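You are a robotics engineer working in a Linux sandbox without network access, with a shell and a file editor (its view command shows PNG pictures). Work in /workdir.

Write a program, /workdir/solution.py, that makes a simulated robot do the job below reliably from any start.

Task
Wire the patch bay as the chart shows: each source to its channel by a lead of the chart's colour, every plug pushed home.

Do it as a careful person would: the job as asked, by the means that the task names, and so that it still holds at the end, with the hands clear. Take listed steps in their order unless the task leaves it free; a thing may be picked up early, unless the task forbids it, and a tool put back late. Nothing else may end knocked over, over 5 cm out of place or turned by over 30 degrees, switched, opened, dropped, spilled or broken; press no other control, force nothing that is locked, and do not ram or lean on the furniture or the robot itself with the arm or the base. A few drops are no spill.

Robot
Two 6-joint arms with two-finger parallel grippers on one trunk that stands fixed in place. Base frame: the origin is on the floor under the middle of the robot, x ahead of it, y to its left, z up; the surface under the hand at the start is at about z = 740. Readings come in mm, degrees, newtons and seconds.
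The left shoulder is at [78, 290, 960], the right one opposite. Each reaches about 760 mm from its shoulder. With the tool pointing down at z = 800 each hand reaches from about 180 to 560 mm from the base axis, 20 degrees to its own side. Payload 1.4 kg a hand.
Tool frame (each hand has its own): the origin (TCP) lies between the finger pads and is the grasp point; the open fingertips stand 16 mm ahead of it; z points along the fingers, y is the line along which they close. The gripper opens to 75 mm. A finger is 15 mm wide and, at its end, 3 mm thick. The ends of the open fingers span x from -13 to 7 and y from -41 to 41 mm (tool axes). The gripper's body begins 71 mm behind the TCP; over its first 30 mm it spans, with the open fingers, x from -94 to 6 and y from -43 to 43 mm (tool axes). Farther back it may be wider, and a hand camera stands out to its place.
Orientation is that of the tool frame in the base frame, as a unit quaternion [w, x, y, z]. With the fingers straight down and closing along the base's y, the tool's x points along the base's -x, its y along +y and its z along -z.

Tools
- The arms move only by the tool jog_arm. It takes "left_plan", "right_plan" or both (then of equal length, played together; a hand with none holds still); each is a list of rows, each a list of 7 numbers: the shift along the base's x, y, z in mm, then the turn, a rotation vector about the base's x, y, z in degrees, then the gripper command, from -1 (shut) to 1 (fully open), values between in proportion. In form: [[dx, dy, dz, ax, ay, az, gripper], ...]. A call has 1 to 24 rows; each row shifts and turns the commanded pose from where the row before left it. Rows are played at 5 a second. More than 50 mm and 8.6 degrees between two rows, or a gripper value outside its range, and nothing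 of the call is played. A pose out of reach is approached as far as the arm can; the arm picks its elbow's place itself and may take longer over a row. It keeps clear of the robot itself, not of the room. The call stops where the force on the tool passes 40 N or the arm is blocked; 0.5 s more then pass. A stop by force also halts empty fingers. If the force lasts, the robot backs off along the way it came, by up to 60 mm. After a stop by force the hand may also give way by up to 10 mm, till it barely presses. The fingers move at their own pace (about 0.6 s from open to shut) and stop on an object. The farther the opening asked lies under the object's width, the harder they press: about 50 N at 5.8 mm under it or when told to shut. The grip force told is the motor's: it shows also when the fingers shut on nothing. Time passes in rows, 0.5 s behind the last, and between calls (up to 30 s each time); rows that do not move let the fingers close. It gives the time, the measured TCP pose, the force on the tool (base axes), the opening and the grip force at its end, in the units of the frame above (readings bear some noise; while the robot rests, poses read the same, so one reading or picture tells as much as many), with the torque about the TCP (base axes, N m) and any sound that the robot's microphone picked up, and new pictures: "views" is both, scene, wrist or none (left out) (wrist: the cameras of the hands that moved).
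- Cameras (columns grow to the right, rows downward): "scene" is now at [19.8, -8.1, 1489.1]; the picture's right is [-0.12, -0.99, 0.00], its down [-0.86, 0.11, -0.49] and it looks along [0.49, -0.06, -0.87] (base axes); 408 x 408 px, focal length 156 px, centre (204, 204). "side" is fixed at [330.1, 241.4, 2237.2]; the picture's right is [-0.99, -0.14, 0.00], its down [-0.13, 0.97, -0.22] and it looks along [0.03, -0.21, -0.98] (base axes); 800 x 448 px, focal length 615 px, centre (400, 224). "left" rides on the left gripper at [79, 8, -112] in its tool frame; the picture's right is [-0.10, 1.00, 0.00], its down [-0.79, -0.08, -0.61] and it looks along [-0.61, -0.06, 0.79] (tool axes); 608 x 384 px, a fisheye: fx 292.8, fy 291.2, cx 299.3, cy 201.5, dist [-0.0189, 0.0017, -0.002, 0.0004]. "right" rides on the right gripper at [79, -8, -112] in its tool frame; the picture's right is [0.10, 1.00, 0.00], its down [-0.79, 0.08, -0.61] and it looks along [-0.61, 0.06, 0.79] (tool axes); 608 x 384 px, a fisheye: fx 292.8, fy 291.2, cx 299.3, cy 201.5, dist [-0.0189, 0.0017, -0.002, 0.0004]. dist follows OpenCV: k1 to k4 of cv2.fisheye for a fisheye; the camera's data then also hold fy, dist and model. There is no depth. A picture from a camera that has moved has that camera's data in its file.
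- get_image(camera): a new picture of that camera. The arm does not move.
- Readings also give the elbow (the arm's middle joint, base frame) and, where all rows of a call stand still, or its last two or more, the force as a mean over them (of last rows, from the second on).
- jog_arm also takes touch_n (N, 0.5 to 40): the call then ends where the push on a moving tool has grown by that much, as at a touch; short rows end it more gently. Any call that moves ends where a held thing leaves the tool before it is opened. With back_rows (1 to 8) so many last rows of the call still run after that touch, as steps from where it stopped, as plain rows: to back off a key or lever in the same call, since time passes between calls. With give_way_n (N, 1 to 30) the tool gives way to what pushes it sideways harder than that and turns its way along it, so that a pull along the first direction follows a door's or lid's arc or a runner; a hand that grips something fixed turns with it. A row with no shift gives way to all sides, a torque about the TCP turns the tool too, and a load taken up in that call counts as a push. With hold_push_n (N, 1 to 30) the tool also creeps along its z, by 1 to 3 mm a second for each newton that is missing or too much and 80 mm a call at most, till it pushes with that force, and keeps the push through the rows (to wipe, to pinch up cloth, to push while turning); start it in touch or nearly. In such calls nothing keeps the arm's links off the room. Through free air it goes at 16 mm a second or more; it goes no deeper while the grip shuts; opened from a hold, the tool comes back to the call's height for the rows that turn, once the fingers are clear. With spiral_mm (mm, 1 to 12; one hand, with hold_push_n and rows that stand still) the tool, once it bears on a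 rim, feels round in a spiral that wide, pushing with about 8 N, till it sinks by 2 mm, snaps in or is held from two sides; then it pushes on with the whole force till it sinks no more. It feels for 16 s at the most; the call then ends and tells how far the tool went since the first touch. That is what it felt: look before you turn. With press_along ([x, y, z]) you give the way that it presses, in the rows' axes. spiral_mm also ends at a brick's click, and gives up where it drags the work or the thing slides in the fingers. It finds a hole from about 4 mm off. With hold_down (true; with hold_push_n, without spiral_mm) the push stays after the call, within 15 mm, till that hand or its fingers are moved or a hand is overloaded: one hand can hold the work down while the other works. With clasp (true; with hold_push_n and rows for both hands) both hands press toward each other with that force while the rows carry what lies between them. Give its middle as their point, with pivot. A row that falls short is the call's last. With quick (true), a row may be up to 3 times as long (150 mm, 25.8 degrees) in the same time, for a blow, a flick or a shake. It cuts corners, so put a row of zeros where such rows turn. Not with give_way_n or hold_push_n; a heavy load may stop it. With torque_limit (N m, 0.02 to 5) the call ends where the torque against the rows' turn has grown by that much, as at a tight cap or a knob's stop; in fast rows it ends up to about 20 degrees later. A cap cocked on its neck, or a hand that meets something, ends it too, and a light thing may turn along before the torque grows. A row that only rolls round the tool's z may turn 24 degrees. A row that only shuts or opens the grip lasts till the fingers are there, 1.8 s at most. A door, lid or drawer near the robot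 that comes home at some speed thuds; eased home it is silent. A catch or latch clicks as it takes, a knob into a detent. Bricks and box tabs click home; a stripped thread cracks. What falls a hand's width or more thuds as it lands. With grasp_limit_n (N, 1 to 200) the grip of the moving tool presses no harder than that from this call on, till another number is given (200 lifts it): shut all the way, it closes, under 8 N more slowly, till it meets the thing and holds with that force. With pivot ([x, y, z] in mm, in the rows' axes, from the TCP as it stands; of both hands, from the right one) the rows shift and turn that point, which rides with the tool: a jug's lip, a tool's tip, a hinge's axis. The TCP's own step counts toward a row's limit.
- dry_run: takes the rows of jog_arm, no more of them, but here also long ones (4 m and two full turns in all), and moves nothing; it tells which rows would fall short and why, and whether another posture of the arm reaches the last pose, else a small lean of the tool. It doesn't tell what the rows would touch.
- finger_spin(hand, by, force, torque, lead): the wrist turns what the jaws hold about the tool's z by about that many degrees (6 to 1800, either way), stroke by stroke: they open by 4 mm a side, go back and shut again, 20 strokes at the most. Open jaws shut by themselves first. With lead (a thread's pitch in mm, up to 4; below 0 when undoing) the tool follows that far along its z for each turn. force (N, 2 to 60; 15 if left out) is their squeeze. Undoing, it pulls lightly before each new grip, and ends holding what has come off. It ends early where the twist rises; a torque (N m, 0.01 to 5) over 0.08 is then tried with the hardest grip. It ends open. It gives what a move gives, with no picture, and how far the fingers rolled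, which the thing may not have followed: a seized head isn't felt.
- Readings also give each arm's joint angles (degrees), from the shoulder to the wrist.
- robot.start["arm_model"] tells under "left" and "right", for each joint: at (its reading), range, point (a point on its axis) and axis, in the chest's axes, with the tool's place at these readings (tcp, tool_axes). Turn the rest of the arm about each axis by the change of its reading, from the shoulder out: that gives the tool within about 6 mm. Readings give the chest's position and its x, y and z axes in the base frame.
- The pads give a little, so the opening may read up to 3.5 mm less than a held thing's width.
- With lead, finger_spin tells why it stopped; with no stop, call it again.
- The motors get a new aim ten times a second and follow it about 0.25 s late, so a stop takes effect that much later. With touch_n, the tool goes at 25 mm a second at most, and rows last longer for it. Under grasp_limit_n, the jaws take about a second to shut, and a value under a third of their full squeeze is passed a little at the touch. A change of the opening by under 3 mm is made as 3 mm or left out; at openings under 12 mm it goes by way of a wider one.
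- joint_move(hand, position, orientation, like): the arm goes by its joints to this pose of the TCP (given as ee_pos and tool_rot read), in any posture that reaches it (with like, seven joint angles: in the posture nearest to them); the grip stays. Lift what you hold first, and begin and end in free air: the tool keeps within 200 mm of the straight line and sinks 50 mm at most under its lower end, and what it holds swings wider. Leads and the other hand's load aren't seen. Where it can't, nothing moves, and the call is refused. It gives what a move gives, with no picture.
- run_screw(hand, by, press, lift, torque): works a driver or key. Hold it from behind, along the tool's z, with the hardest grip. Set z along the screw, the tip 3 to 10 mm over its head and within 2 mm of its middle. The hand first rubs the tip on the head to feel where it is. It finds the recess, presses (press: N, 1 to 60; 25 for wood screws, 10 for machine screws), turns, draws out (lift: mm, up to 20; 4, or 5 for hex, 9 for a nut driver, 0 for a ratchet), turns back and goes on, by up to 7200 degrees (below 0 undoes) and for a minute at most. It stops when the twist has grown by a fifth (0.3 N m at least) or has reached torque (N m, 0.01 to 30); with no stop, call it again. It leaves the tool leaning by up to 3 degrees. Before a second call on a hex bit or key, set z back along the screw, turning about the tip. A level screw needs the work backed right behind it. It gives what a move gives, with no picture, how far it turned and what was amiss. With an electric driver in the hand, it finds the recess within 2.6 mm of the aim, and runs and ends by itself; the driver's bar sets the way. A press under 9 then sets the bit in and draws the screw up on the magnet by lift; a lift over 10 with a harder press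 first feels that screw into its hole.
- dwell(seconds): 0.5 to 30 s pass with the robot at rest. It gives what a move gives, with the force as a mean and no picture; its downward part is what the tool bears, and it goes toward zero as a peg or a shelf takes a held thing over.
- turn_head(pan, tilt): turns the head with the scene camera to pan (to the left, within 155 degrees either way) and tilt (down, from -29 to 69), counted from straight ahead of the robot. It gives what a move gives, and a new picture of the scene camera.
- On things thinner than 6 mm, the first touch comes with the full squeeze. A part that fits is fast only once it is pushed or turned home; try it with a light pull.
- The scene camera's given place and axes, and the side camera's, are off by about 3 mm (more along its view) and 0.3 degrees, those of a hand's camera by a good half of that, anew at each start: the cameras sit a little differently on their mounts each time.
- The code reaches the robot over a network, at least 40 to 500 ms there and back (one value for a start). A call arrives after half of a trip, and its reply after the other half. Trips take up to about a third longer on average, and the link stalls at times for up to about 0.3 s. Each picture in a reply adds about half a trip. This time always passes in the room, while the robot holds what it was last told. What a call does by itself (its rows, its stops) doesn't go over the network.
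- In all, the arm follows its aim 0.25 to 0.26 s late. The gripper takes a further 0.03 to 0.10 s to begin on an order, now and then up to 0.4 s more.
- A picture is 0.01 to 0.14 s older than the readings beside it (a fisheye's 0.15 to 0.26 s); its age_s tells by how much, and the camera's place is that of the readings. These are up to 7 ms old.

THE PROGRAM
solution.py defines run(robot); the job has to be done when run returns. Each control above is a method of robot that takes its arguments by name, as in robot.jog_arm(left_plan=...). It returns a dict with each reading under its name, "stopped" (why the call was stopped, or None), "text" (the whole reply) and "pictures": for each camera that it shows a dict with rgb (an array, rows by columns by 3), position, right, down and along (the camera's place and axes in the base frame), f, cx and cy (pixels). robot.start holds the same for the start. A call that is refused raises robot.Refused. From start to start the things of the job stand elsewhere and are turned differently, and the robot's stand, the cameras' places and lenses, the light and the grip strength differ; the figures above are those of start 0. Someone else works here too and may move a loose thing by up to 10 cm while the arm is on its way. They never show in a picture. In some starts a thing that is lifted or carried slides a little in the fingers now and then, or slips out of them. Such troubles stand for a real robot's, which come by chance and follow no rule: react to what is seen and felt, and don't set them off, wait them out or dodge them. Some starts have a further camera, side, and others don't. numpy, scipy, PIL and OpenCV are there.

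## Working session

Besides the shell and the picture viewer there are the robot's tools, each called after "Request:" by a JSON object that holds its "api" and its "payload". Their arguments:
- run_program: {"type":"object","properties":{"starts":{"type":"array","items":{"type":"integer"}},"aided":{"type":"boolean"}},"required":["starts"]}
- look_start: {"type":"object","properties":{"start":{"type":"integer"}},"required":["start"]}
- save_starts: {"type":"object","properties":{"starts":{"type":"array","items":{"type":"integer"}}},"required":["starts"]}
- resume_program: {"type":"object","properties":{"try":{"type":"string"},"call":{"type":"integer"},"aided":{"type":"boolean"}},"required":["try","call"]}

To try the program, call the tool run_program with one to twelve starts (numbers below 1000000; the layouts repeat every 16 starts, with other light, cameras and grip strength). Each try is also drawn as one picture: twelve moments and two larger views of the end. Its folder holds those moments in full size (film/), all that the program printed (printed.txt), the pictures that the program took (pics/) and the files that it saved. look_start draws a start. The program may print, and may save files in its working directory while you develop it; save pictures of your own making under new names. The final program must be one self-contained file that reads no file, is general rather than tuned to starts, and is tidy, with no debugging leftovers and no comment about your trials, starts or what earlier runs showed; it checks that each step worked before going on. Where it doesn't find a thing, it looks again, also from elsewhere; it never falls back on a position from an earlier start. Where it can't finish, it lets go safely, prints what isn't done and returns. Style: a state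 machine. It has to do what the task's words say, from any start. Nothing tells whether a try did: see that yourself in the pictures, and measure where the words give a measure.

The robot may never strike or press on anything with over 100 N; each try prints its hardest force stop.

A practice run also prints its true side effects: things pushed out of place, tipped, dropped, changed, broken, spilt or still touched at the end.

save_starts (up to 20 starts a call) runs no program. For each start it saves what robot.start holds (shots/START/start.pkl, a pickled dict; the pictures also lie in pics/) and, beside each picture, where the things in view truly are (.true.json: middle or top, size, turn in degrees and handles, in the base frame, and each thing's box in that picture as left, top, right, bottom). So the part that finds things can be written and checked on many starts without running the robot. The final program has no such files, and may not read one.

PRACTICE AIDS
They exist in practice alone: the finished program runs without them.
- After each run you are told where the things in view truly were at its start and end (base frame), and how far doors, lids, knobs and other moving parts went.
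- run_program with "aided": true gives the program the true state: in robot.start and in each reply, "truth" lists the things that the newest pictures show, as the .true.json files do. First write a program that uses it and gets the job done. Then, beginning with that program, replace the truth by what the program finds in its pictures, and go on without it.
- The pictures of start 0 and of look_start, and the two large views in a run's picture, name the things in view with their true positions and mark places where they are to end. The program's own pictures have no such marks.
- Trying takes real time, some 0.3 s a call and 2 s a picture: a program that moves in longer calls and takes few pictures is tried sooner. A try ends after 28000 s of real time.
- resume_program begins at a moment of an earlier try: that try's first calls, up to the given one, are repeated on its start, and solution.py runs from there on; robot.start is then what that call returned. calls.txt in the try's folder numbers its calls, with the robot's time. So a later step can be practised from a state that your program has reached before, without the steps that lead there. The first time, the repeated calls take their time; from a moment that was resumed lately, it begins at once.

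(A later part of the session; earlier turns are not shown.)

```bash
cd /workdir && cat src/c_plug.py src/d_bay.py
```

```text
# ---------------------------------------------------------------------------
# Plugs: outline fit
# ---------------------------------------------------------------------------

def outline(eye, centre, axis, ends, radii, count):
    """Closed outline, as seen from eye, of cones given by arrays of centres and axes.

    Gives the points and, for each, how far round it lies from the side facing the eye.
    """
    offset = eye - centre
    level = np.sum(offset * axis, -1, keepdims=True)
    across = offset - level * axis
    distance = np.maximum(np.linalg.norm(across, axis=-1, keepdims=True), radii[0] + 0.5)
    near = unit(across)
    side = np.cross(axis, near)
    limb = np.arccos(np.mean(radii) / distance)
    arc = np.linspace(1, -1, count + 2)[1:-1]
    run = np.linspace(0, 1, count)
    rear = np.where(level < ends[0], np.pi - arc * (np.pi - limb), arc * limb)
    front = np.where(level > ends[1], np.pi + arc * (np.pi - limb), -arc * limb)
    angle = np.concatenate([rear, -limb + 0 * run, front, limb + 0 * run], -1)
    share = np.concatenate([0 * run, run, 0 * run + 1, run[::-1]])
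    station = ends[0] + share * (ends[1] - ends[0])
    radius = radii[0] + share * (radii[1] - radii[0])
    spokes = np.cos(angle)[..., None] * near[..., None, :] + np.sin(angle)[..., None] * side[..., None, :]
    return centre[..., None, :] + station[:, None] * axis[..., None, :] + radius[:, None] * spokes, angle


def outward(uv):
    """Outward normals of closed pixel outlines."""
    tangent = np.roll(uv, -1, -2) - np.roll(uv, 1, -2)
    normal = unit(np.stack([tangent[..., 1], -tangent[..., 0]], -1))
    sense = np.sum(normal * (uv - uv.mean(-2, keepdims=True)), (-1, -2), keepdims=True)
    return normal * np.sign(sense)


def plug_edges(view, centre, axis, count):
    """Pixels, normals and weights of the outlines of a plug's body and of its black boot."""
    body, angle = outline(view.camera.origin, centre, axis, (-PLUG_HALF, PLUG_HALF), (PLUG_RADIUS,) * 2, count)
    boot, _ = outline(view.camera.origin, centre, axis, (-PLUG_HALF - BOOT_LENGTH, -PLUG_HALF),
                      BOOT_RADII[::-1], count // 2)
    body, boot = view.project(body), view.project(boot)
    behind = np.sum((view.camera.origin - centre) * axis, -1, keepdims=True) < 0
    body_weight = 1.0 * (np.cos(angle) > -0.7)
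    boot_weight = behind * np.repeat([0.0, 0.7, 1.0, 0.7], count // 2)
    return (np.concatenate([body, boot], -2), np.concatenate([outward(body), outward(boot)], -2),
            np.concatenate([body_weight, boot_weight], -1))


def edge_strength(view, colour, uv, normal, count, reach):
    """How well the picture steps at these outline pixels from plug to surroundings."""
    inner, outer = uv - reach * normal, uv + reach * normal
    tint = sample(view.layer(colour), inner) - sample(view.layer(colour), outer)
    if "root" not in view.layers:
        view.layers["root"] = np.sqrt(cv2.GaussianBlur(view.rgb.astype(np.float32), (0, 0), 0.6) + 4)
    step = (sample(view.layers["root"], outer) - sample(view.layers["root"], inner)) / 8
    body = np.linalg.norm(step, axis=-1) * np.clip(0.25 + 5 * tint, 0, 1)
    boot = np.maximum(step.sum(-1), 0) / np.sqrt(3)
    return np.where(np.arange(uv.shape[-2]) < 4 * count, body, boot)


class Plug:
    """A plug's body centre and the direction of its pin."""

    def __init__(self, colour, centre, axis, quality=0.0):
        self.colour, self.centre, self.axis, self.quality = colour, np.array(centre, float), unit(axis), quality

    @property
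    def tip(self):
        return self.centre + (PLUG_HALF + PIN_LENGTH) * self.axis

    @property
    def boot(self):
        return self.centre - (PLUG_HALF + BOOT_LENGTH) * self.axis

    @property
    def yaw(self):
        return yaw_of(self.axis)

    def gap(self, other):
        return float(np.linalg.norm(self.centre - other.centre))

    def moved(self, frame):
        return Plug(self.colour, frame(self.centre), frame.axes @ self.axis, self.quality)


def fit_plug(view, guess, across, spread, search=None):
    """Fit a plug's outline to the picture.

    The five unknowns are shifts along the axis, along `across` and square to both (mm), and
    swings of the axis toward those two (degrees). `spread` is how far each may plausibly be
    from the guess; `search` gives, for each, the values to try first.
    """
    colour = guess.colour
    side = unit(across - np.dot(across, guess.axis) * guess.axis)
    frame = np.array([guess.axis, side, np.cross(guess.axis, side)])
    spread = np.array(spread, float)

    def pose(x):
        return guess.centre + x[..., :3] @ frame, unit(guess.axis + np.radians(x[..., 3:]) @ frame[1:])

    def refine(x):
        count, quality = 14, 0.0
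        for reach in (3.0, 2.0, 1.5, 1.5, 1.25):
            uv, normal, weight = plug_edges(view, *pose(x + np.vstack([np.zeros(5), 0.1 * np.eye(5)])), count)
            slope = (np.sum((uv[1:] - uv[0]) * normal[0], -1) / 0.1).T
            offsets = np.arange(-reach, reach + 0.01, 0.25)
            strength = edge_strength(view, colour, uv[0] + offsets[:, None, None] * normal[0], normal[0], count, 1.0)
            peak = strength.max(0)
            crest = np.maximum(strength - 0.75 * peak, 0) + 1e-9
            error = offsets @ crest / crest.sum(0)
            usable = weight[0] * view.shows(uv[0])
            trust = usable * np.minimum(peak / 0.2, 1) / (1 + (error / (0.5 * reach)) ** 2) / 0.5 ** 2
            hessian = slope.T @ (slope * trust[:, None]) + np.diag(spread ** -2)
            x = x + np.linalg.solve(hessian, slope.T @ (trust * error) - x / spread ** 2)
            quality = np.sum(usable * np.minimum(peak / 0.15, 1) * np.exp(-error ** 2)) / weight[0].sum()
        return quality - 0.005 * np.sum((x / spread) ** 2), quality, x

    starts = np.zeros((1, 5))
    if search is not None:
        trials = np.array(list(itertools.product(*search)), float)
        uv, normal, weight = plug_edges(view, *pose(trials), 6)
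        strength = np.sqrt(edge_strength(view, colour, uv, normal, 6, 2.0))
        score = np.sum(weight * strength, -1) / weight.sum(-1) - 0.003 * np.sum((trials / spread) ** 2, -1)
        starts = trials[np.argsort(-score)[:3]]
    _, quality, best = max(map(refine, starts), key=lambda result: result[0])
    return Plug(colour, *pose(best), quality)


# ---------------------------------------------------------------------------
# The patch bay
# ---------------------------------------------------------------------------

class Panel:
    """The look of the bay's front, by which the bay's pose is found in a picture.

    At first it is a drawing of the jacks; later it is put together from pictures, so that the
    labels serve as well when the jacks are filled.
    """

    LEFT, TOP = 212, 98             # bay coordinates of the first pixel; a pixel is 1 mm
    SHAPE = (92, 425)

    def __init__(self):
        points = self.grid(0, 0)
        distance = np.linalg.norm(points[:, :, None] - JACKS, axis=-1).min(-1)
        self.texture = np.clip((distance - JACK_RING_RADIUS) / 2 + 0.5, 0, 1).astype(np.float32)
        self.patches = [(int(self.TOP - z) - 11, int(self.LEFT - y) - 13, 23, 27) for _, y, z in JACKS]

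    def grid(self, rows, columns, step=1):
        """Bay coordinates of the texture's pixels and of so many more all round."""
        y, z = np.meshgrid(self.LEFT - np.arange(-columns, self.SHAPE[1] + columns, step),
                           self.TOP - np.arange(-rows, self.SHAPE[0] + rows, step))
        return np.stack([0.0 * y, y, z], -1)

    def learn(self, sightings):
        """Make the texture from views and the bay's pose in each, preferring the closest."""
        total, weights = 0.0, 1e-12
        for view, bay in sightings:
            points = bay(self.grid(0, 0))
            uv, ray = view.project(points), points - view.camera.origin
            weight = view.clear(uv) * (100 * (ray @ bay.axes[:, 0]) / np.sum(ray * ray, -1)) ** 6
            shade = sample(view.layer("grey"), uv)
            total, weights = total + weight * shade / np.median(shade[weight > 0]), weights + weight
        self.texture = (total / weights).astype(np.float32)
        self.patches = self.patches[:len(JACKS)] + [
            (row, int(self.LEFT - y) + start, 13, 21)
            for y in JACKS[:COLUMNS, 1] for row in (3, 77) for start in (-20, 0)]

    def search(self, view, guess, depths, yaws, rolls, reach):
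        """Coarse poses of the bay, best first, within reach (up and sideways, mm) of those tried."""
        def detail(image):
            image = np.log(np.maximum(image, 0) + 0.15 * np.median(image) + 1e-3)
            return np.clip(cv2.GaussianBlur(image, (0, 0), 1.2) - cv2.GaussianBlur(image, (0, 0), 4), -0.3, 0.3)

        template, points, found = detail(self.texture[::3, ::3].copy()), self.grid(*reach, step=3), []
        for depth, yaw, roll in itertools.product(depths, yaws, rolls):
            bay = guess.nudged(depth * guess.axes[:, 0], guess.axes @ [roll, 0, yaw])
            image = detail(sample(view.layer("grey"), view.project(bay(points))))
            _, score, _, (column, row) = cv2.minMaxLoc(cv2.matchTemplate(image, template, cv2.TM_CCOEFF_NORMED))
            found.append((score, bay.nudged(bay.axes @ [0, reach[1] - 3 * column, reach[0] - 3 * row])))
        return [bay for _, bay in sorted(found, key=lambda item: -item[0])]

    def matches(self, view, bay, reach):
        """The patches' middles in the bay's frame, the pixels where they show, and their numbers."""
        uv = view.project(bay(self.grid(reach, reach)))
        image, clear = sample(view.layer("grey"), uv), view.clear(uv)
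        points, seen, numbers = [], [], []
        for number, (row, column, height, width) in enumerate(self.patches):
            score = cv2.matchTemplate(image[row:row + height + 2 * reach, column:column + width + 2 * reach],
                                      self.texture[row:row + height, column:column + width], cv2.TM_CCOEFF_NORMED)
            _, best, _, (x, y) = cv2.minMaxLoc(score)
            if best < 0.8 or min(x, y) == 0 or max(x, y) == 2 * reach:
                continue
            if not clear[row + y:row + y + height, column + x:column + x + width].all():
                continue
            fine = [(a - c) / min(2 * (a - 2 * b + c), -1e-6) for a, b, c in (score[y, x - 1:x + 2], score[y - 1:y + 2, x])]
            point = np.array([0.0, self.LEFT - column - (width - 1) / 2, self.TOP - row - (height - 1) / 2])
            points.append(point)
            seen.append(point - [0, x + fine[0] - reach, y + fine[1] - reach])
            numbers.append(number)
        return np.reshape(points, (-1, 3)), view.project(bay(np.reshape(seen, (-1, 3)))), np.array(numbers, int)

    def fit(self, view, guess):
        """The bay's pose near a guess, and the numbers of the patches that agree with it."""
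        bay, agreeing = guess, np.zeros(0, int)
        for reach, scale in ((9, 2.0), (5, 0.7), (3, 0.35)):
            points, uv, numbers = self.matches(view, bay, reach)
            if len(points) < 5:
                return guess, np.zeros(0, int)
            for widening in (4, 2, 1, 1):
                steps = [bay.nudged(x[:3], x[3:]) for x in np.vstack([np.zeros(6), 0.05 * np.eye(6)])]
                pixels = np.array([view.project(step(points)) for step in steps])
                error, slope = uv - pixels[0], (pixels[1:] - pixels[0]).reshape(6, -1).T / 0.05
                trust = np.repeat(1 / (1 + np.sum(error ** 2, -1) / (scale * widening) ** 2), 2) / 0.3 ** 2
                drift = np.concatenate([guess.origin - bay.origin, turn_vector(guess.axes @ bay.axes.T)])
                prior = np.repeat([15.0, 2.0], 3) ** -2
                x = np.linalg.solve(slope.T @ (slope * trust[:, None]) + np.diag(prior),
                                    slope.T @ (trust * error.ravel()) + prior * drift)
                bay = bay.nudged(x[:3], x[3:])
            agreeing = numbers[np.linalg.norm(uv - view.project(bay(points)), axis=-1) < 0.9]
        return bay, agreeing

    def best_fit(self, view, guesses):
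        return max((self.fit(view, guess) for guess in guesses), key=lambda result: len(result[1]))

    def locate(self, view, guess):
        """The bay's pose in a picture, also if it has been pushed aside; None if it doesn't show."""
        bay, agreeing = self.best_fit(view, [guess] + self.search(view, guess, (-12, 0, 12), (-3, 0, 3), (-2, 0, 2), (18, 24))[:2])
        if len(agreeing) < 16:
            wider = self.search(view, guess, range(-105, 106, 15), range(-15, 16, 5), (-2, 0, 2), (24, 135))
            bay, agreeing = self.best_fit(view, [bay] + wider[:6])
        shifted = [bay.nudged(columns * JACK_PITCH * bay.axes[:, 1]) for columns in (0, -1, 1, -2, 2)]
        bay, agreeing = self.best_fit(view, shifted)
        return bay if len(agreeing) >= 10 else None


def jack_plug(bay, jack, colour, depth=PIN_LENGTH):
    """A plug in line with a jack, its tip so far in."""
    return Plug(colour, bay(JACKS[jack] + [depth - PIN_LENGTH - PLUG_HALF, 0, 0]), bay.axes[:, 0])


def jack_name(jack):
    return f"source {jack + 1}" if jack < COLUMNS else f"channel {jack - COLUMNS + 1}"


def upright(bay):
    """The nearest pose in which the bay stands on the table."""
    middle = bay([0, 0, 60])
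    return Frame([middle[0], middle[1], TABLE_Z], turn([0, 0, yaw_of(bay.axes[:, 1]) - 90]))


def calibrate(arms, sightings, bay):
    """Set the arms' joint offsets so that all sightings (arm, joints, bay seen from the tool) agree.

    Gives the bay's pose and how far the sightings still differ, in mm.
    """
    def unpack(x):
        return bay.nudged([x[0], x[1], 0], [0, 0, x[2]]), dict(zip(arms, x[3:].reshape(-1, 6)))

    def residuals(x):
        true, offsets = unpack(x)
        rows = [x[3:] / np.tile([1.0, 0.7, 0.7, 2.0, 2.0, 2.0], len(arms))]
        for arm, joints, seen in sightings:
            error = true.inverse @ arm.chain.pose(joints + offsets[arm]) @ seen
            rows += [error([0, 0, 50]) / 3 - [0, 0, 50 / 3], turn_vector(error.axes) / 0.6]
        return np.concatenate(rows)

    result = least_squares(residuals, np.zeros(3 + 6 * len(arms)), loss="soft_l1", f_scale=2.0)
    bay, offsets = unpack(result.x)
    for arm in arms:
        arm.offsets = offsets[arm]
    misses = result.fun[6 * len(arms):].reshape(-1, 6)[:, :3] * 3
    return bay, np.linalg.norm(misses, axis=1)
```

```bash
cd /workdir && cat src/e_table.py src/g_grip.py
```

```text
# ---------------------------------------------------------------------------
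# What lies on the table
# ---------------------------------------------------------------------------

def bay_hides(bay, eye, points):
    """Which points lie in, or from the eye behind, the bay and the plugs that stand out of it."""
    eye, points = bay.inverse(eye), bay.inverse(points)
    hidden = np.zeros(points.shape[:-1], bool)
    for low, high in (((0, -BAY_LENGTH / 2, -10), (400, BAY_LENGTH / 2, BAY_HEIGHT)),
                      ((-2 * PLUG_HALF, JACKS[-1, 1], ROW_HEIGHTS[1]), (0, JACKS[0, 1], ROW_HEIGHTS[0]))):
        ends = (np.array([low, high]) - eye) / (points - eye + 1e-6)[..., None, :]
        hidden |= ends.min(-2).max(-1) < np.minimum(ends.max(-2).min(-1), 1)
    return hidden


def table_shows(view, bay, points, slant=60.0):
    """Which points of the table the picture shows, and steeply enough."""
    steep = unit(view.camera.origin - points)[..., 2] > np.cos(np.radians(slant))
    return steep & view.clear(view.project(points)) & ~bay_hides(bay, view.camera.origin, points)


def tint(view, colour):
    """How clearly each pixel has a lead's colour rather than the table's, from 0 to 1."""
    if "tint " + colour not in view.layers:
        layer = view.layer(colour)
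        small = np.clip(cv2.resize(layer, None, fx=0.25, fy=0.25, interpolation=cv2.INTER_AREA) * 255, 12, 255)
        table = cv2.resize(cv2.medianBlur(small.astype(np.uint8), 21), layer.shape[::-1]) / np.float32(255)
        view.layers["tint " + colour] = np.clip((layer - table - 0.03) / 0.25, 0, 1)
    return view.layers["tint " + colour]


def strands(view, colour):
    """How clearly each pixel belongs to something narrow of a lead's colour, from 0 to 1."""
    if "strands " + colour not in view.layers:
        layer = view.layer(colour)
        around = cv2.medianBlur(np.clip(layer * 160 + 100, 0, 255).astype(np.uint8), 19) / np.float32(160) - 100 / 160
        contrast = np.minimum(layer - around - 0.02, 2 * layer + 0.25 * (colour == "blue"))
        view.layers["strands " + colour] = np.clip(contrast / 0.22, 0, 1) * view.layers["clear"]
    return view.layers["strands " + colour]


def lying_plug(view, guess, search=None):
    """Fit a plug that lies on the table."""
    return fit_plug(view, guess, np.cross(UP, guess.axis), (8, 8, 0.3, 15, 3), search)


def boot_evidence(view, plug):
    """Above zero if the black boot and the cord show behind the plug rather than before it."""
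    def darkest(sense):
        points = plug.centre + sense * np.outer([20.5, 23, 25.5], plug.axis)
        return np.log(sample(view.layer("grey"), view.project(points)).mean() + 10)

    def cord(sense):
        points = (plug.centre - 2 * UP + sense * np.array([33, 37, 41, 45])[:, None, None] * plug.axis
                  + np.outer(np.arange(-5, 6), np.cross(UP, plug.axis)))
        return sample(strands(view, plug.colour), view.project(points)).max(1).mean()

    return darkest(1) - darkest(-1) + 1.5 * (cord(-1) - cord(1))


def find_plugs(view, bay, slant=60.0):
    """The plugs that a picture shows lying on the table."""
    step, eye = 1.5, view.camera.origin
    reach = (eye[2] - TABLE_Z) * np.tan(np.radians(slant))
    xs, ys = np.arange(max(eye[0] - reach, 200), min(eye[0] + reach, 800), step), eye[1] + np.arange(-reach, reach, step)
    grid = np.stack(np.meshgrid(xs, ys, TABLE_Z + PLUG_RADIUS), -1)[:, :, 0]
    uv, shown = view.project(grid), table_shows(view, bay, grid, slant)
    x, y = np.meshgrid(*[np.arange(-18, 19) * step] * 2)
    yaws, plugs = np.arange(0, 180, 15), []
    for colour in COLOURS:
        image, scores = sample(tint(view, colour), uv) * shown, []
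        for c, s, _ in map(heading, yaws):
            along, across = np.abs(c * x + s * y), np.abs(c * y - s * x)
            body, ends = (along < 15) & (across < 5.5), (along > 19) & (along < 26) & (across < 6)
            scores.append(cv2.filter2D(image, -1, body / body.sum() - 0.3 * ends / ends.sum()))
        score, best = np.max(scores, 0), np.argmax(scores, 0)
        for _ in range(12):
            at = np.unravel_index(score.argmax(), score.shape)
            if score[at] < 0.45:
                break
            plug = Plug(colour, grid[at], heading(yaws[best[at]]))
            plug = lying_plug(view, plug)
            evidence = boot_evidence(view, plug)
            plug = lying_plug(view, Plug(colour, plug.centre, plug.axis * np.sign(evidence)))
            offset = grid - grid[at]
            along = offset @ heading(yaws[best[at]])
            score[(np.abs(along) < 26) & (np.sum(offset ** 2, -1) - along ** 2 < 11 ** 2)] = 0
            whole = table_shows(view, bay, plug.centre + np.outer([-20, 20], plug.axis), slant + 3).all()
            if whole and plug.quality > 0.6 and abs(evidence) > 0.25 and not any(plug.gap(other) < 10 for other in plugs):
                plugs.append(plug)
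    return plugs


def trace_cord(view, plug):
    """Follow a plug's cord over the table, as far as a cord is long."""
    step, bends = 9.0, np.arange(-36, 37, 6.0)
    own = strands(view, plug.colour)
    cover = 0.4 * np.max([strands(view, colour) for colour in COLOURS] + [1 - view.layers["clear"]], 0)
    image = cv2.GaussianBlur(np.maximum(own, cover), (0, 0), 0.7)
    paths, yaws, scores = plug.boot[None, None], np.array([plug.yaw + 180]), np.zeros(1)
    for count in range(int(CORD_LENGTH / step)):
        yaws = yaws[:, None] + bends
        stride = step * np.stack([np.cos(np.radians(yaws)), np.sin(np.radians(yaws)), 0 * yaws - 0.18 * (count < 3)], -1)
        points = paths[:, None, None, -1] + stride[:, :, None] * np.array([[0.33], [0.67], [1.0]])
        gains = sample(image, view.project(points)).mean(-1) - 0.25 * (bends / 36) ** 2
        scores, ends = (scores[:, None] + gains).ravel(), points[:, :, -1].reshape(-1, 3)
        order = np.argsort(-scores)[:400]
        _, distinct = np.unique(np.column_stack([ends[order, :2] // 3, yaws.ravel()[order] // 12]), axis=0, return_index=True)
        keep = order[np.sort(distinct)[:60]]
        paths = np.concatenate([paths[keep // len(bends)], ends[keep, None]], 1)
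        yaws, scores = yaws.ravel()[keep], scores[keep]
    return paths[0], sample(own, view.project(paths[0]))


class Lead:
    """A lead on the table: one plug or both, and points along its cord."""

    def __init__(self, plugs, cord, slant):
        self.plugs, self.cord, self.slant = plugs, cord, slant
        self.colour = plugs[0].colour

    @property
    def points(self):
        return np.vstack([self.cord] + [np.linspace(plug.boot, plug.tip, 9) for plug in self.plugs])


def find_leads(view, bay):
    """The leads in a picture; a plug whose cord doesn't lead to another makes a lead by itself."""
    plugs = find_plugs(view, bay)
    traces = [trace_cord(view, plug) for plug in plugs]

    def miss(a, b):
        path, strength = traces[a]
        return np.linalg.norm(path[-3:] - plugs[b].boot, axis=1).min() + 60 * max(0.6 - strength.mean(), 0)

    def slant(members):
        return max(np.degrees(np.arccos(unit(view.camera.origin - plug.centre)[2])) for plug in members)

    pairs = sorted((min(miss(a, b), miss(b, a)), a, b) for a, b in itertools.combinations(range(len(plugs)), 2)
                   if plugs[a].colour == plugs[b].colour)
    leads, free = [], set(range(len(plugs)))
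    for distance, a, b in pairs:
        if distance < 32 and {a, b} <= free:
            free -= {a, b}
            members = [plugs[a], plugs[b]]
            leads.append(Lead(members, traces[a if miss(a, b) < miss(b, a) else b][0], slant(members)))
    for a in free:
        path, strength = traces[a]
        seen = np.argmax(np.cumsum(strength - 0.5)) + 1
        if seen >= 3:
            leads.append(Lead([plugs[a]], path[:seen], slant([plugs[a]])))
    return leads


class TableTop:
    """Where the table has been seen to be, as a grid in the base frame."""

    STEP = 8.0
    CORNER = np.array([150.0, -900.0])

    def __init__(self):
        x, y = np.meshgrid(np.arange(90), np.arange(225), indexing="ij")
        self.cells = np.stack([*(self.CORNER[:, None, None] + self.STEP * np.array([x, y])), 0 * x + TABLE_Z], -1)
        self.seen = np.zeros(x.shape, np.uint8)
        self.depth = np.zeros(x.shape)

    def note(self, view, bay):
        shown = table_shows(view, bay, self.cells, 55.0)
        if shown.sum() < 100:
            return
        rgb = sample(cv2.GaussianBlur(view.rgb.astype(np.float32), (0, 0), 1.5), view.project(self.cells))
        warmth = (rgb[..., 0] - rgb[..., 2]) / (rgb.sum(-1) + 30)
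        near = shown & (np.linalg.norm(self.cells - bay([0, 0, 0]), axis=-1) < 400) & (bay.inverse(self.cells)[..., 0] > -150)
        if near.sum() >= 50:
            self.seen |= shown & (warmth > 0.5 * np.median(warmth[near]))
        whole = cv2.morphologyEx(cv2.morphologyEx(self.seen, cv2.MORPH_OPEN, np.ones((3, 3))), cv2.MORPH_CLOSE, np.ones((7, 7)))
        _, parts, sizes, _ = cv2.connectedComponentsWithStats(whole)
        if len(sizes) > 1:
            top = np.zeros_like(whole)
            cv2.fillConvexPoly(top, cv2.convexHull(cv2.findNonZero(np.uint8(parts == 1 + sizes[1:, 4].argmax()))), 1)
            self.depth = cv2.distanceTransform(np.pad(top, 1), cv2.DIST_L2, 3)[1:-1, 1:-1] * self.STEP

    def margin(self, points):
        """How far points lie inside the table's edge."""
        index = np.clip(np.round((points[..., :2] - self.CORNER) / self.STEP).astype(int), 0, np.array(self.seen.shape) - 1)
        return self.depth[index[..., 0], index[..., 1]]


# ---------------------------------------------------------------------------
# Grips, and the room that a hand needs
# ---------------------------------------------------------------------------

PLUGGING_TILT = 42.0                # the hand leans back over the cord, so that it can push
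FINGER_ENDS = np.array([(x, y, 16.0) for x in (-13, 7) for y in (-10, 10)])
HAND = np.array(
    [(x, side * half, z) for side in (-1, 0, 1) for z, half, front, back in (
        (16, 17, -13, 7), (-15, 26, -42, 7), (-48, 38, -73, 7), (-71, 45, -94, 6), (-110, 52, -94, 6), (-200, 52, -94, 0))
     for x in np.linspace(front, back, 4)]
    + [(x, y, z) for x in (40, 75, 103) for y in (-32, 0, 32) for z in (-135, -95)], float)


class Grip:
    """How the hand stands to a plug that lies on the table; with a swing, the plug turns as the fingers shut."""

    def __init__(self, tilt, roll, swing):
        self.tilt, self.roll, self.swing = tilt, roll, swing
        self.askew = abs(wrap(2 * swing) / 2)
        self.opening = 14 + 14 / np.cos(np.radians(self.askew)) + 20 * np.tan(np.radians(self.askew))
        self.cost = (roll / 12) ** 2 + (self.askew / 18) ** 2
        axes = attitude(swing, tilt, roll)
        depth = ((FINGER_ENDS @ axes.T)[:, 2].min() + PLUG_RADIUS) / np.cos(np.radians(roll))
        ahead = np.array([9, 3, 4]) @ np.cos(np.radians([90 - tilt, tilt, swing]))
        self.tool = Frame(-turn([0, 0, swing]) @ turn([roll, 0, 0]) @ [ahead, 0, depth], axes)

    def on(self, plug):
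        return Frame(plug.centre, turn([0, 0, plug.yaw])) @ self.tool

    def held(self, colour):
        """Where the plug will sit in the tool's frame."""
        return Plug(colour, np.zeros(3), heading(self.swing + 180 * (abs(self.swing) > 90))).moved(self.tool.inverse)


SWINGS = (0, 10, -10, 20, -20, 30, -30)
PLUGGING_GRIPS = sorted((Grip(PLUGGING_TILT, roll, swing) for roll in (0, 7, -7, 14, -14) for swing in SWINGS),
                        key=lambda grip: grip.cost)
PLAIN_GRIPS = sorted((Grip(tilt, roll, wrap(swing + flip)) for tilt in (20, 5, 35) for flip in (0, 180)
                      for roll in (0, 10, -10, 20, -20, 30, -30) for swing in SWINGS + (40, -40)), key=lambda grip: grip.cost)


def pose_for(held, goal):
    """The tool pose that brings a held plug to a goal, with the fingers side by side."""
    def axes(axis, side):
        side = unit(side - axis * (side @ axis))
        return np.column_stack([axis, side, np.cross(axis, side)])

    rotation = max((axes(goal.axis, sense * np.cross(UP, goal.axis)) @ axes(held.axis, np.array([0.0, 1, 0])).T
                    for sense in (1, -1)), key=lambda rotation: -rotation[2, 2])
    return Frame(goal.centre - rotation @ held.centre, rotation)


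def hanging_tip(held, axes):
    """Where, from the TCP, the tip of a held lead's other plug hangs."""
    radius, leaving = 35.0, -axes @ held.axis
    rise = np.arcsin(leaving[2])
    drop = CORD_LENGTH + radius * (np.cos(rise) - np.pi / 2 - rise) + BOOT_LENGTH + 2 * PLUG_HALF + PIN_LENGTH
    return axes @ held.boot + radius * (1 + leaving[2]) * unit(leaving * [1, 1, 0]) - drop * UP


def cord_between(first, second, count=28):
    """Points along a cord that joins two plugs in one bow; None if they are too far apart."""
    t = np.linspace(0, 1, count)[:, None]
    for handle in range(210, 49, -10):
        inner = [(plug.boot - handle * plug.axis) * [1, 1, 0] + TABLE_Z * UP for plug in (first, second)]
        curve = (1 - t) ** 3 * first.boot + 3 * t * (1 - t) * ((1 - t) * inner[0] + t * inner[1]) + t ** 3 * second.boot
        if np.linalg.norm(np.diff(curve, axis=0), axis=1).sum() < CORD_LENGTH:
            return curve
    return None


def box_clearance(points, boxes):
    """How far points keep from boxes (pairs of corners); below zero inside."""
    beyond = np.maximum(boxes[:, 0] - points[..., None, :], points[..., None, :] - boxes[:, 1])
    return np.where(beyond.max(-1) > 0, np.linalg.norm(np.maximum(beyond, 0), axis=-1), beyond.max(-1)).min(-1)


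def finger_clearance(plug, grip, points):
    """How far points on the table keep from the place where the open fingers come down."""
    local = (points - plug.centre) @ turn([0, 0, plug.yaw + grip.swing])
    half = grip.opening / 2 + 4
    return box_clearance(local, np.array([[[-18, -half, -50], [12, half, 50]]])).min(initial=99.0)
```

```bash
cd /workdir && cat src/h_cell.py src/i_fitter.py
```

```text
# ---------------------------------------------------------------------------
# The work place: both arms, and what they have seen of it
# ---------------------------------------------------------------------------

class Cell:
    """Moves the arms about without hitting anything and keeps track of the bay."""

    SAFE_Z = TABLE_Z + 165.0
    TRUNK = np.array([[[-200.0, -150.0, 0.0], [110.0, 150.0, 1500.0]]])
    # Camera places in the bay's frame, where along the front each looks, and the hand's roll.
    BAY_VIEWS = {
        "right": (((-200, -130, 165), -110, 0), ((-230, -270, 220), -40, 12), ((-250, 40, 300), -70, -12),
                  ((-200, 90, 165), 100, 0)),
        "left": (((-230, 320, 220), 80, -12), ((-230, 370, 180), 60, 8), ((-250, 210, 300), 130, 12),
                 ((-200, 150, 165), 110, 0))}

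    def __init__(self, robot):
        self.left, self.right = Arm(robot, "left"), Arm(robot, "right")
        self.arms = (self.right, self.left)
        self.panel = Panel()
        self.bay = Frame([480.0, -100.0, TABLE_Z], np.eye(3))
        self.aside = set()
        self.top = TableTop()
        self.leads = []             # what lies on the table
        self.filled = {}            # the colour of the plug in each jack that has one

    def other(self, arm):
        return self.left if arm is self.right else self.right

    def obstacles(self, jacks=()):
        """Boxes, in the bay's frame, round the bay, the chart, the plugs in their jacks and those to come."""
        boxes = [((0, -BAY_LENGTH / 2, -20), (BAY_DEPTH, BAY_LENGTH / 2, BAY_HEIGHT)),
                 ((125, -218, -20), (380, 240, 170)), ((180, -218, -20), (380, 240, 345))]
        return np.array(boxes + [((-62, y - 8, -20), (0, y + 8, z + 8)) for _, y, z in JACKS[[*self.filled, *jacks]]], float)

    def hand_clearance(self, pose, jacks=()):
        """How far a hand in a pose keeps from the obstacles and from the robot's trunk."""
        points = pose(HAND)
        return min(box_clearance(self.bay.inverse(points), self.obstacles(jacks)).min(),
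                   box_clearance(points, self.TRUNK).min())

    def travel(self, arm, pose, height=SAFE_Z, alone=True, **options):
        """Go to a pose over the top of things, and round the front of the chart."""
        if alone:
            self.step_aside(self.other(arm))
        self.aside.discard(arm.hand)

        def exit_from(end):
            x, y, z = end.origin
            limit = self.bay([-40, 0, 0])[0]
            return [Frame([stop, y, max(z, height)], end.axes) for stop in ([x, limit] if x > limit else [x])]

        near = np.linalg.norm((pose.origin - arm.pose.origin)[:2]) < 60
        stops = exit_from(arm.pose)[:1] + exit_from(pose)[:1] if near else exit_from(arm.pose) + exit_from(pose)[::-1]
        arm.move(*stops, pose, **options)

    @staticmethod
    def rest_pose(arm):
        return Frame([300, arm.side * 480, 1010], attitude(arm.side * 15, 15))

    def step_aside(self, arm):
        if arm.hand not in self.aside:
            self.travel(arm, self.rest_pose(arm), alone=False, rest=0)
            self.aside.add(arm.hand)

    @staticmethod
    def gaze(camera, target, roll=0.0):
        """A tool pose that puts the camera at a place and shows the target just clear of the fingertips."""
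        ray = np.asarray(target, float) - camera
        axes = attitude(yaw_of(ray), np.degrees(np.arctan2(np.hypot(*ray[:2]), -ray[2])) - 17.0, roll)
        return Frame(camera - axes @ [79.0, 0.0, -112.0], axes)

    def look_from(self, arm, pose):
        """A picture from a pose, with the fingers shut; None if the pose is out of reach."""
        if arm.solve(pose) is None:
            return None
        self.travel(arm, pose, look=True, opening=1.0)
        return arm.view

    def find_bay(self):
        """Look for the bay's front from several places until both its ends show."""
        for arm, y, z in ((self.right, -130, 980), (self.right, -250, 1020), (self.left, 60, 1000), (self.right, -60, 900)):
            view = self.look_from(arm, self.gaze(np.array([215.0, y, z]), [480, y, TABLE_Z + 40]))
            if view is None:
                continue
            guesses = self.panel.search(view, Frame([480, y, TABLE_Z], np.eye(3)), range(-120, 121, 15),
                                        range(-20, 21, 5), (-5, -2.5, 0, 2.5, 5), (42, 240))
            bay, agreeing = self.panel.best_fit(view, guesses[:6])
            columns = np.round([patch[1] / JACK_PITCH - 0.5 for patch in self.panel.patches])[agreeing]
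            if len(agreeing) >= 12 and columns.min() <= 0 and columns.max() >= COLUMNS - 1:
                self.bay = upright(bay)
                return
        raise Setback("the patch bay wasn't found")

    def calibrate(self):
        """Look at the bay from many poses, to learn its front and the arms' true joint angles."""
        sightings, views = [], []
        for arm in self.arms:
            for camera, along, roll in self.BAY_VIEWS[arm.hand]:
                view = self.look_from(arm, self.gaze(self.bay(camera), self.bay([0, along, 50]), roll))
                if view is None:
                    continue
                guesses = self.panel.search(view, self.bay, range(-30, 31, 15), (-6, -3, 0, 3, 6), (-4, -2, 0, 2, 4), (42, 60))
                bay, agreeing = self.panel.best_fit(view, guesses[:4])
                if len(agreeing) >= 8:
                    sightings.append((arm, arm.joints - arm.offsets, arm.pose.inverse @ bay))
                    views.append((view, bay))
        if min(sum(sighting[0] is arm for sighting in sightings) for arm in self.arms) < 2:
            raise Setback("the bay's front showed in too few pictures")
        self.bay, misses = calibrate(self.arms, sightings, self.bay)
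        if np.median(misses) > 8 or np.sum(misses > 20) > 1:
            raise Setback("the pictures of the bay disagree")
        self.panel.learn([pair for pair, miss in zip(views, misses) if miss < 20])
        return misses

    def chart_views(self):
        for arm, camera in ((self.right, (-170, -20, 400)), (self.right, (-130, -110, 370)), (self.left, (-150, 190, 400))):
            view = self.look_from(arm, self.gaze(self.bay(camera), self.bay([200, 0, 260])))
            if view is not None:
                yield view

    def survey(self, point, arm=None, height=310.0):
        """Look at the table round a point, as steeply from above as an arm allows, and note what lies there."""
        arms = sorted(self.arms, key=lambda other: (other is not arm, -other.side * point[1]))
        for arm, share, tilt in itertools.product(arms, (0.0, 0.5, 1.0), range(-10, 31, 5)):
            yaw = share * arm.radial(point)
            camera = point * [1, 1, 0] + (TABLE_Z + height) * UP - height * np.tan(np.radians(tilt + 15)) * heading(yaw)
            axes = attitude(yaw, tilt)
            pose = Frame(camera - axes @ [79.0, 0.0, -112.0], axes)
            if self.hand_clearance(pose) > 30 and self.look_from(arm, pose) is not None:
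                self.note(arm.view)
                return

    def note(self, view):
        """Bring the list of leads up to date with a picture."""
        def among(plug, lead):
            return lead.colour == plug.colour and any(plug.gap(other) < 28 for other in lead.plugs)

        def missing(plug):
            around = plug.centre + 35 * np.array([heading(yaw) for yaw in range(0, 360, 45)])
            return table_shows(view, self.bay, around, 48.0).all() and not any(among(plug, lead) for lead in seen)

        self.top.note(view, self.bay)
        seen = [lead for lead in find_leads(view, self.bay) if lead.slant < 52]
        self.leads = [lead for lead in self.leads if not any(map(missing, lead.plugs))]
        for lead in seen:
            same = [old for old in self.leads if old not in seen and any(among(plug, old) for plug in lead.plugs)]
            if not any(len(old.plugs) > len(lead.plugs) or old.slant + 12 < lead.slant > 40 for old in same):
                self.leads = [old for old in self.leads if old not in same] + [lead]


# ---------------------------------------------------------------------------
# Handling the leads
# ---------------------------------------------------------------------------

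class Fitter(Cell):
    """Picks plugs up, carries and lays their leads, and pushes them into the jacks."""

    LANE = -125.0                   # bay x along which a hanging lead is carried
    HOME_DEPTH = 27.0               # a pin that is in deeper than this has passed the jack's spring
    FORCES = (14.0, 19.0, 23.0, 27.0, 31.0)
    HOLD_FORCE = 28.0
    NUDGES = ((0, 0), (0, 0), (0, 2.5), (0, -2.5), (2.5, 0), (-2.5, 0))

    def __init__(self, robot):
        super().__init__(robot)
        self.seen_bay = self.bay    # as the working hand's last picture shows it
        self.bias = {"left": np.zeros(3), "right": np.zeros(3)}
        self.seating = []           # the forces at which plugs went home

    # -- picking up and putting down

    @staticmethod
    def hover(pose):
        return pose.nudged(45 * UP + 10 * np.cross(pose.axes[:, 1], UP))

    def pick(self, arm, plug, grip):
        """Take a plug from the table and lift it a little."""
        self.travel(arm, self.hover(grip.on(plug)), look=True, opening=grip.opening)
        for reach in (18, 9, 9):
            steps = np.linspace(-reach, reach, 9)
            found = fit_plug(arm.view, plug, np.cross(UP, plug.axis), (14, 14, 5, 14, 2.5),
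                             (steps, steps, (0,), (-12, 0, 12), (0,)))
            if found.quality < 0.55:
                raise Setback(f"the {plug.colour} plug isn't where it was")
            surprise, plug = found.gap(plug) + abs(wrap(found.yaw - plug.yaw)), found
            if surprise < 18:
                break
            arm.move(self.hover(grip.on(plug)), look=True)
        pose = grip.on(plug)
        arm.settle(pose.nudged(15 * UP), -UP, run=10, rest=0)
        arm.move(pose.nudged(-6 * UP), speed=12, rest=0)
        arm.grip(0.0)
        if grip.askew and arm.width > 13.2:
            arm.grip(arm.width + 8)
            arm.grip(0.0)
        if not 10.0 < arm.width < 14.5:
            arm.grip(grip.opening)
            raise Setback(f"the fingers didn't close on the {plug.colour} plug alone")
        arm.held = grip.held(plug.colour)
        arm.move(pose.nudged(40 * UP), speed=20, look=grip.tilt == PLUGGING_TILT)
        if grip.tilt == PLUGGING_TILT:
            self.see_held(arm)

    def see_held(self, arm):
        """Find the plug between the fingers in the newest picture."""
        view = arm.view.placed(arm.mount)
        found = fit_plug(view, arm.held, np.array([0.0, 1.0, 0.0]), (6, 2, 3, 2, 5),
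                         ((-6, -3, 0, 3, 6), (0,), (-3, -1.5, 0, 1.5, 3), (0,), (-8, -4, 0, 4, 8)))
        if arm.width < 9 or found.quality < 0.45:
            raise Setback(f"the {found.colour} plug doesn't show between the fingers")
        arm.held = found

    def put_down(self, arm, spot):
        """Set the held plug on the table and let go."""
        pose = pose_for(arm.held, spot)
        arm.move(pose.nudged(40 * UP), pose.nudged(-4 * UP), speed=20, rest=0)
        arm.held = None
        arm.grip(30.0)
        arm.move(pose.nudged(45 * UP), speed=25, rest=0)

    # -- carrying

    @staticmethod
    def hanging(arm, held, point, height, axes=None):
        """A pose in which the lead's other plug hangs with its tip at a height over a point, or None."""
        radial = arm.radial(point)
        for axes in ([] if axes is None else [axes]) + [attitude(radial, tilt) for tilt in (55, 42, 68, 30)]:
            pose = Frame(point * [1, 1, 0] + (TABLE_Z + height) * UP - hanging_tip(held, axes), axes)
            if arm.room(pose) > 0:
                return pose
        return None

    def carry(self, arm, start, goal):
        """Lift the held lead clear of the table and take it round the bay to hang over a point."""
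        def beside(point):
            x, y, _ = self.bay.inverse(point)
            return np.array([min(x, 20), y if x < -40 else np.sign(y) * max(abs(y), BAY_LENGTH / 2 + 80), 0])

        first, last = beside(start), self.bay.inverse(goal)
        corners = [first, [min(self.LANE, first[0]), first[1], 0], [self.LANE, last[1], 0]]
        if abs(first[1] - last[1]) < 60:
            corners = [first]
        corners = self.bay(corners + [last])
        poses = [arm.pose.nudged(max(TABLE_Z + 130 - arm.pose.origin[2], 0) * UP)]
        for a, b in zip(corners, corners[1:]):
            for point in np.linspace(a, b, int(np.linalg.norm(b - a) / 70) + 2)[:-1]:
                poses += [pose for pose in (self.hanging(arm, arm.held, point, height) for height in (60, 40, 20, -10)) if pose][:1]
        end = self.hanging(arm, arm.held, goal, 25)
        if end is None:
            raise Setback(f"the {arm.hand} arm can't lift the lead there")
        arm.move(*poses, end, speed=30, rest=5)

    @staticmethod
    def touchdown(landing):
        return landing.tip + 20 * landing.axis

    def lay(self, arm, landing, cord, end, **options):
        """Lower a hanging lead so that its other plug comes to lie at the landing; then go to a pose."""
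        run = np.concatenate([[0], np.cumsum(np.linalg.norm(np.diff(cord[::-1], axis=0), axis=1))])
        stops = [(landing.tip - 25 * landing.axis, -15)]
        stops += [(cord[::-1][np.searchsorted(run, length)], -61 - length) for length in (35, 80, 125)]
        first, last, poses = angles_of(arm.pose.axes), angles_of(end.axes), []
        for share, (point, height) in zip((0.0, 0.3, 0.6, 0.9), stops):
            poses.append(self.hanging(arm, arm.held, point, height, attitude(*(first + share * (last - first)))))
        arm.move(*filter(None, poses), end, speed=18, **options)

    # -- plugging in

    def over_jack(self, held, jack):
        """The pose from which the hand looks at the jack before it goes down to it."""
        plug = jack_plug(self.bay, jack, held.colour, -28)
        return pose_for(held, plug).nudged((TABLE_Z + 135 - plug.centre[2]) * UP)

    def see_bay(self, arm, anew=False):
        """Find the bay in the newest picture."""
        bay, agreeing = (None, ()) if anew else self.panel.fit(arm.view, self.seen_bay)
        if len(agreeing) < 12:
            bay = self.panel.locate(arm.view, self.bay if anew else self.seen_bay)
        if bay is None:
            raise Setback("the bay's front doesn't show")
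        self.seen_bay = bay
        if anew and gap(upright(bay), self.bay)[0] > 12:
            self.bay = upright(bay)

    def tip_place(self, arm, jack):
        """Where the held plug's tip is from the jack's mouth, in the bay's axes."""
        self.see_bay(arm)
        self.see_held(arm)
        return self.seen_bay.inverse(arm.pose(arm.held.tip)) - JACKS[jack]

    def at_jack(self, arm, jack, depth, offset=np.zeros(3)):
        return pose_for(arm.held, jack_plug(self.seen_bay, jack, arm.held.colour, depth)).nudged(self.seen_bay.axes @ offset)

    def enter(self, arm, jack):
        """From over a jack, bring the pin into its mouth."""
        self.see_bay(arm, anew=True)
        self.see_held(arm)
        lower = self.at_jack(arm, jack, -24)
        arm.move(lower.nudged((arm.pose.origin[2] - lower.origin[2]) * UP), lower, speed=20, rest=0)
        for nudge in self.NUDGES:
            offset = self.bias[arm.hand] + [0, *nudge]
            for _ in range(5):
                arm.settle(self.at_jack(arm, jack, -6, offset), self.seen_bay.axes[:, 0], look=True)
                miss = self.tip_place(arm, jack) - offset - [-6, 0, 0]
                askew = np.linalg.norm(np.cross(arm.pose.axes @ arm.held.axis, self.seen_bay.axes[:, 0]))
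                if np.hypot(*miss[1:]) < 1.3 and abs(miss[0]) < 4 and askew < 0.04:
                    break
            inward = self.seen_bay.axes[:, 0]
            arm.play([arm.aim + step * arm.way(inward) for step in np.linspace(0, 9 - miss[0], 5)[1:]], rest=0)
            arm.press(7.0 * inward, arm.pose(arm.held.tip), advance=6, look=True)
            place = self.tip_place(arm, jack)
            if place[0] > 6:
                self.bias[arm.hand] += 0.4 * (np.clip(place, -3, 3) * [0, 1, 1] - self.bias[arm.hand])
                return
            arm.relax(rest=0)
        raise Setback(f"the plug didn't find {jack_name(jack)}")

    def hold_pose(self, arm, jack, beside):
        """A pose in which a hand can press on the bay's top while the other is in the pose `beside`, or None."""
        bones, options = self.other(arm).skeleton(beside), []
        for y, yaw, tilt in itertools.product(np.linspace(-190, 190, 20), (-90, -65, -40), (10, 25, 40)):
            away = arm.side * (y - JACKS[jack, 1])
            if away > 0:
                options.append((abs(away - 110) / 100 + tilt / 60 + (yaw + 90) / 100, y, arm.side * yaw, tilt))
        for _, y, yaw, tilt in sorted(options):
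            axes = self.bay.axes @ attitude(yaw, tilt)
            pose = Frame(self.bay([BAY_DEPTH / 2, y, BAY_HEIGHT]) - axes @ [0, 0, 17], axes)
            if (arm.room(pose) > 2 and arm.room(pose.nudged(45 * UP)) > 0
                    and np.linalg.norm(arm.skeleton(pose)[:, None] - bones, axis=-1).min() > 135):
                return pose
        return None

    def hold_bay(self, arm, jack):
        """Press on the bay's top, so that it stays put while the other hand pushes."""
        pose = self.hold_pose(arm, jack, self.other(arm).pose)
        if pose is None:
            raise Setback("no hand can hold the bay")
        self.aside.discard(arm.hand)
        arm.move(pose.nudged(self.bay.axes @ [-30, arm.side * 110, 90]), pose.nudged(40 * UP), opening=1.0, rest=0)
        arm.move(pose.nudged(-5 * UP), speed=15, rest=0)
        arm.press(-self.HOLD_FORCE * UP, arm.pose([0, 0, 17]), advance=1)

    def let_go_bay(self, arm):
        arm.relax(rest=0)
        arm.move(arm.pose.nudged(40 * UP), self.rest_pose(arm), rest=0)
        self.aside.add(arm.hand)

    def seat(self, arm, jack):
        """Push the entered plug home, step by step harder."""
        self.hold_bay(self.other(arm), jack)
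        least = np.median(self.seating) - 4.5 if self.seating else 0.0
        for force in (force for force in self.FORCES if force > least):
            arm.press(force * self.seen_bay.axes[:, 0], arm.pose(arm.held.tip), advance=3, rest=2, look=True)
            if self.tip_place(arm, jack)[0] > self.HOME_DEPTH:
                self.seating.append(force)
                break
        arm.relax()
        self.let_go_bay(self.other(arm))

    def release(self, arm):
        """Let go of a plug in its jack and draw back to look at it."""
        arm.held = None
        arm.grip(23.0)
        back = -self.seen_bay.axes[:, 0]
        arm.move(arm.pose.nudged(14 * UP + 5 * back), arm.pose.nudged(70 * UP + 20 * back), speed=20, look=True)

    def depth_seen(self, view, bay, jack, colour):
        """How deep a picture shows a plug in its jack, or None if it shows none there."""
        home = jack_plug(bay, jack, colour)
        found = fit_plug(view, home, bay.axes[:, 1], (12, 0.7, 0.7, 1.5, 1.5), (np.arange(-24, 3, 2), (0,), (0,), (0,), (0,)))
        return float(bay.inverse(found.tip)[0]) if found.quality > 0.55 else None
```

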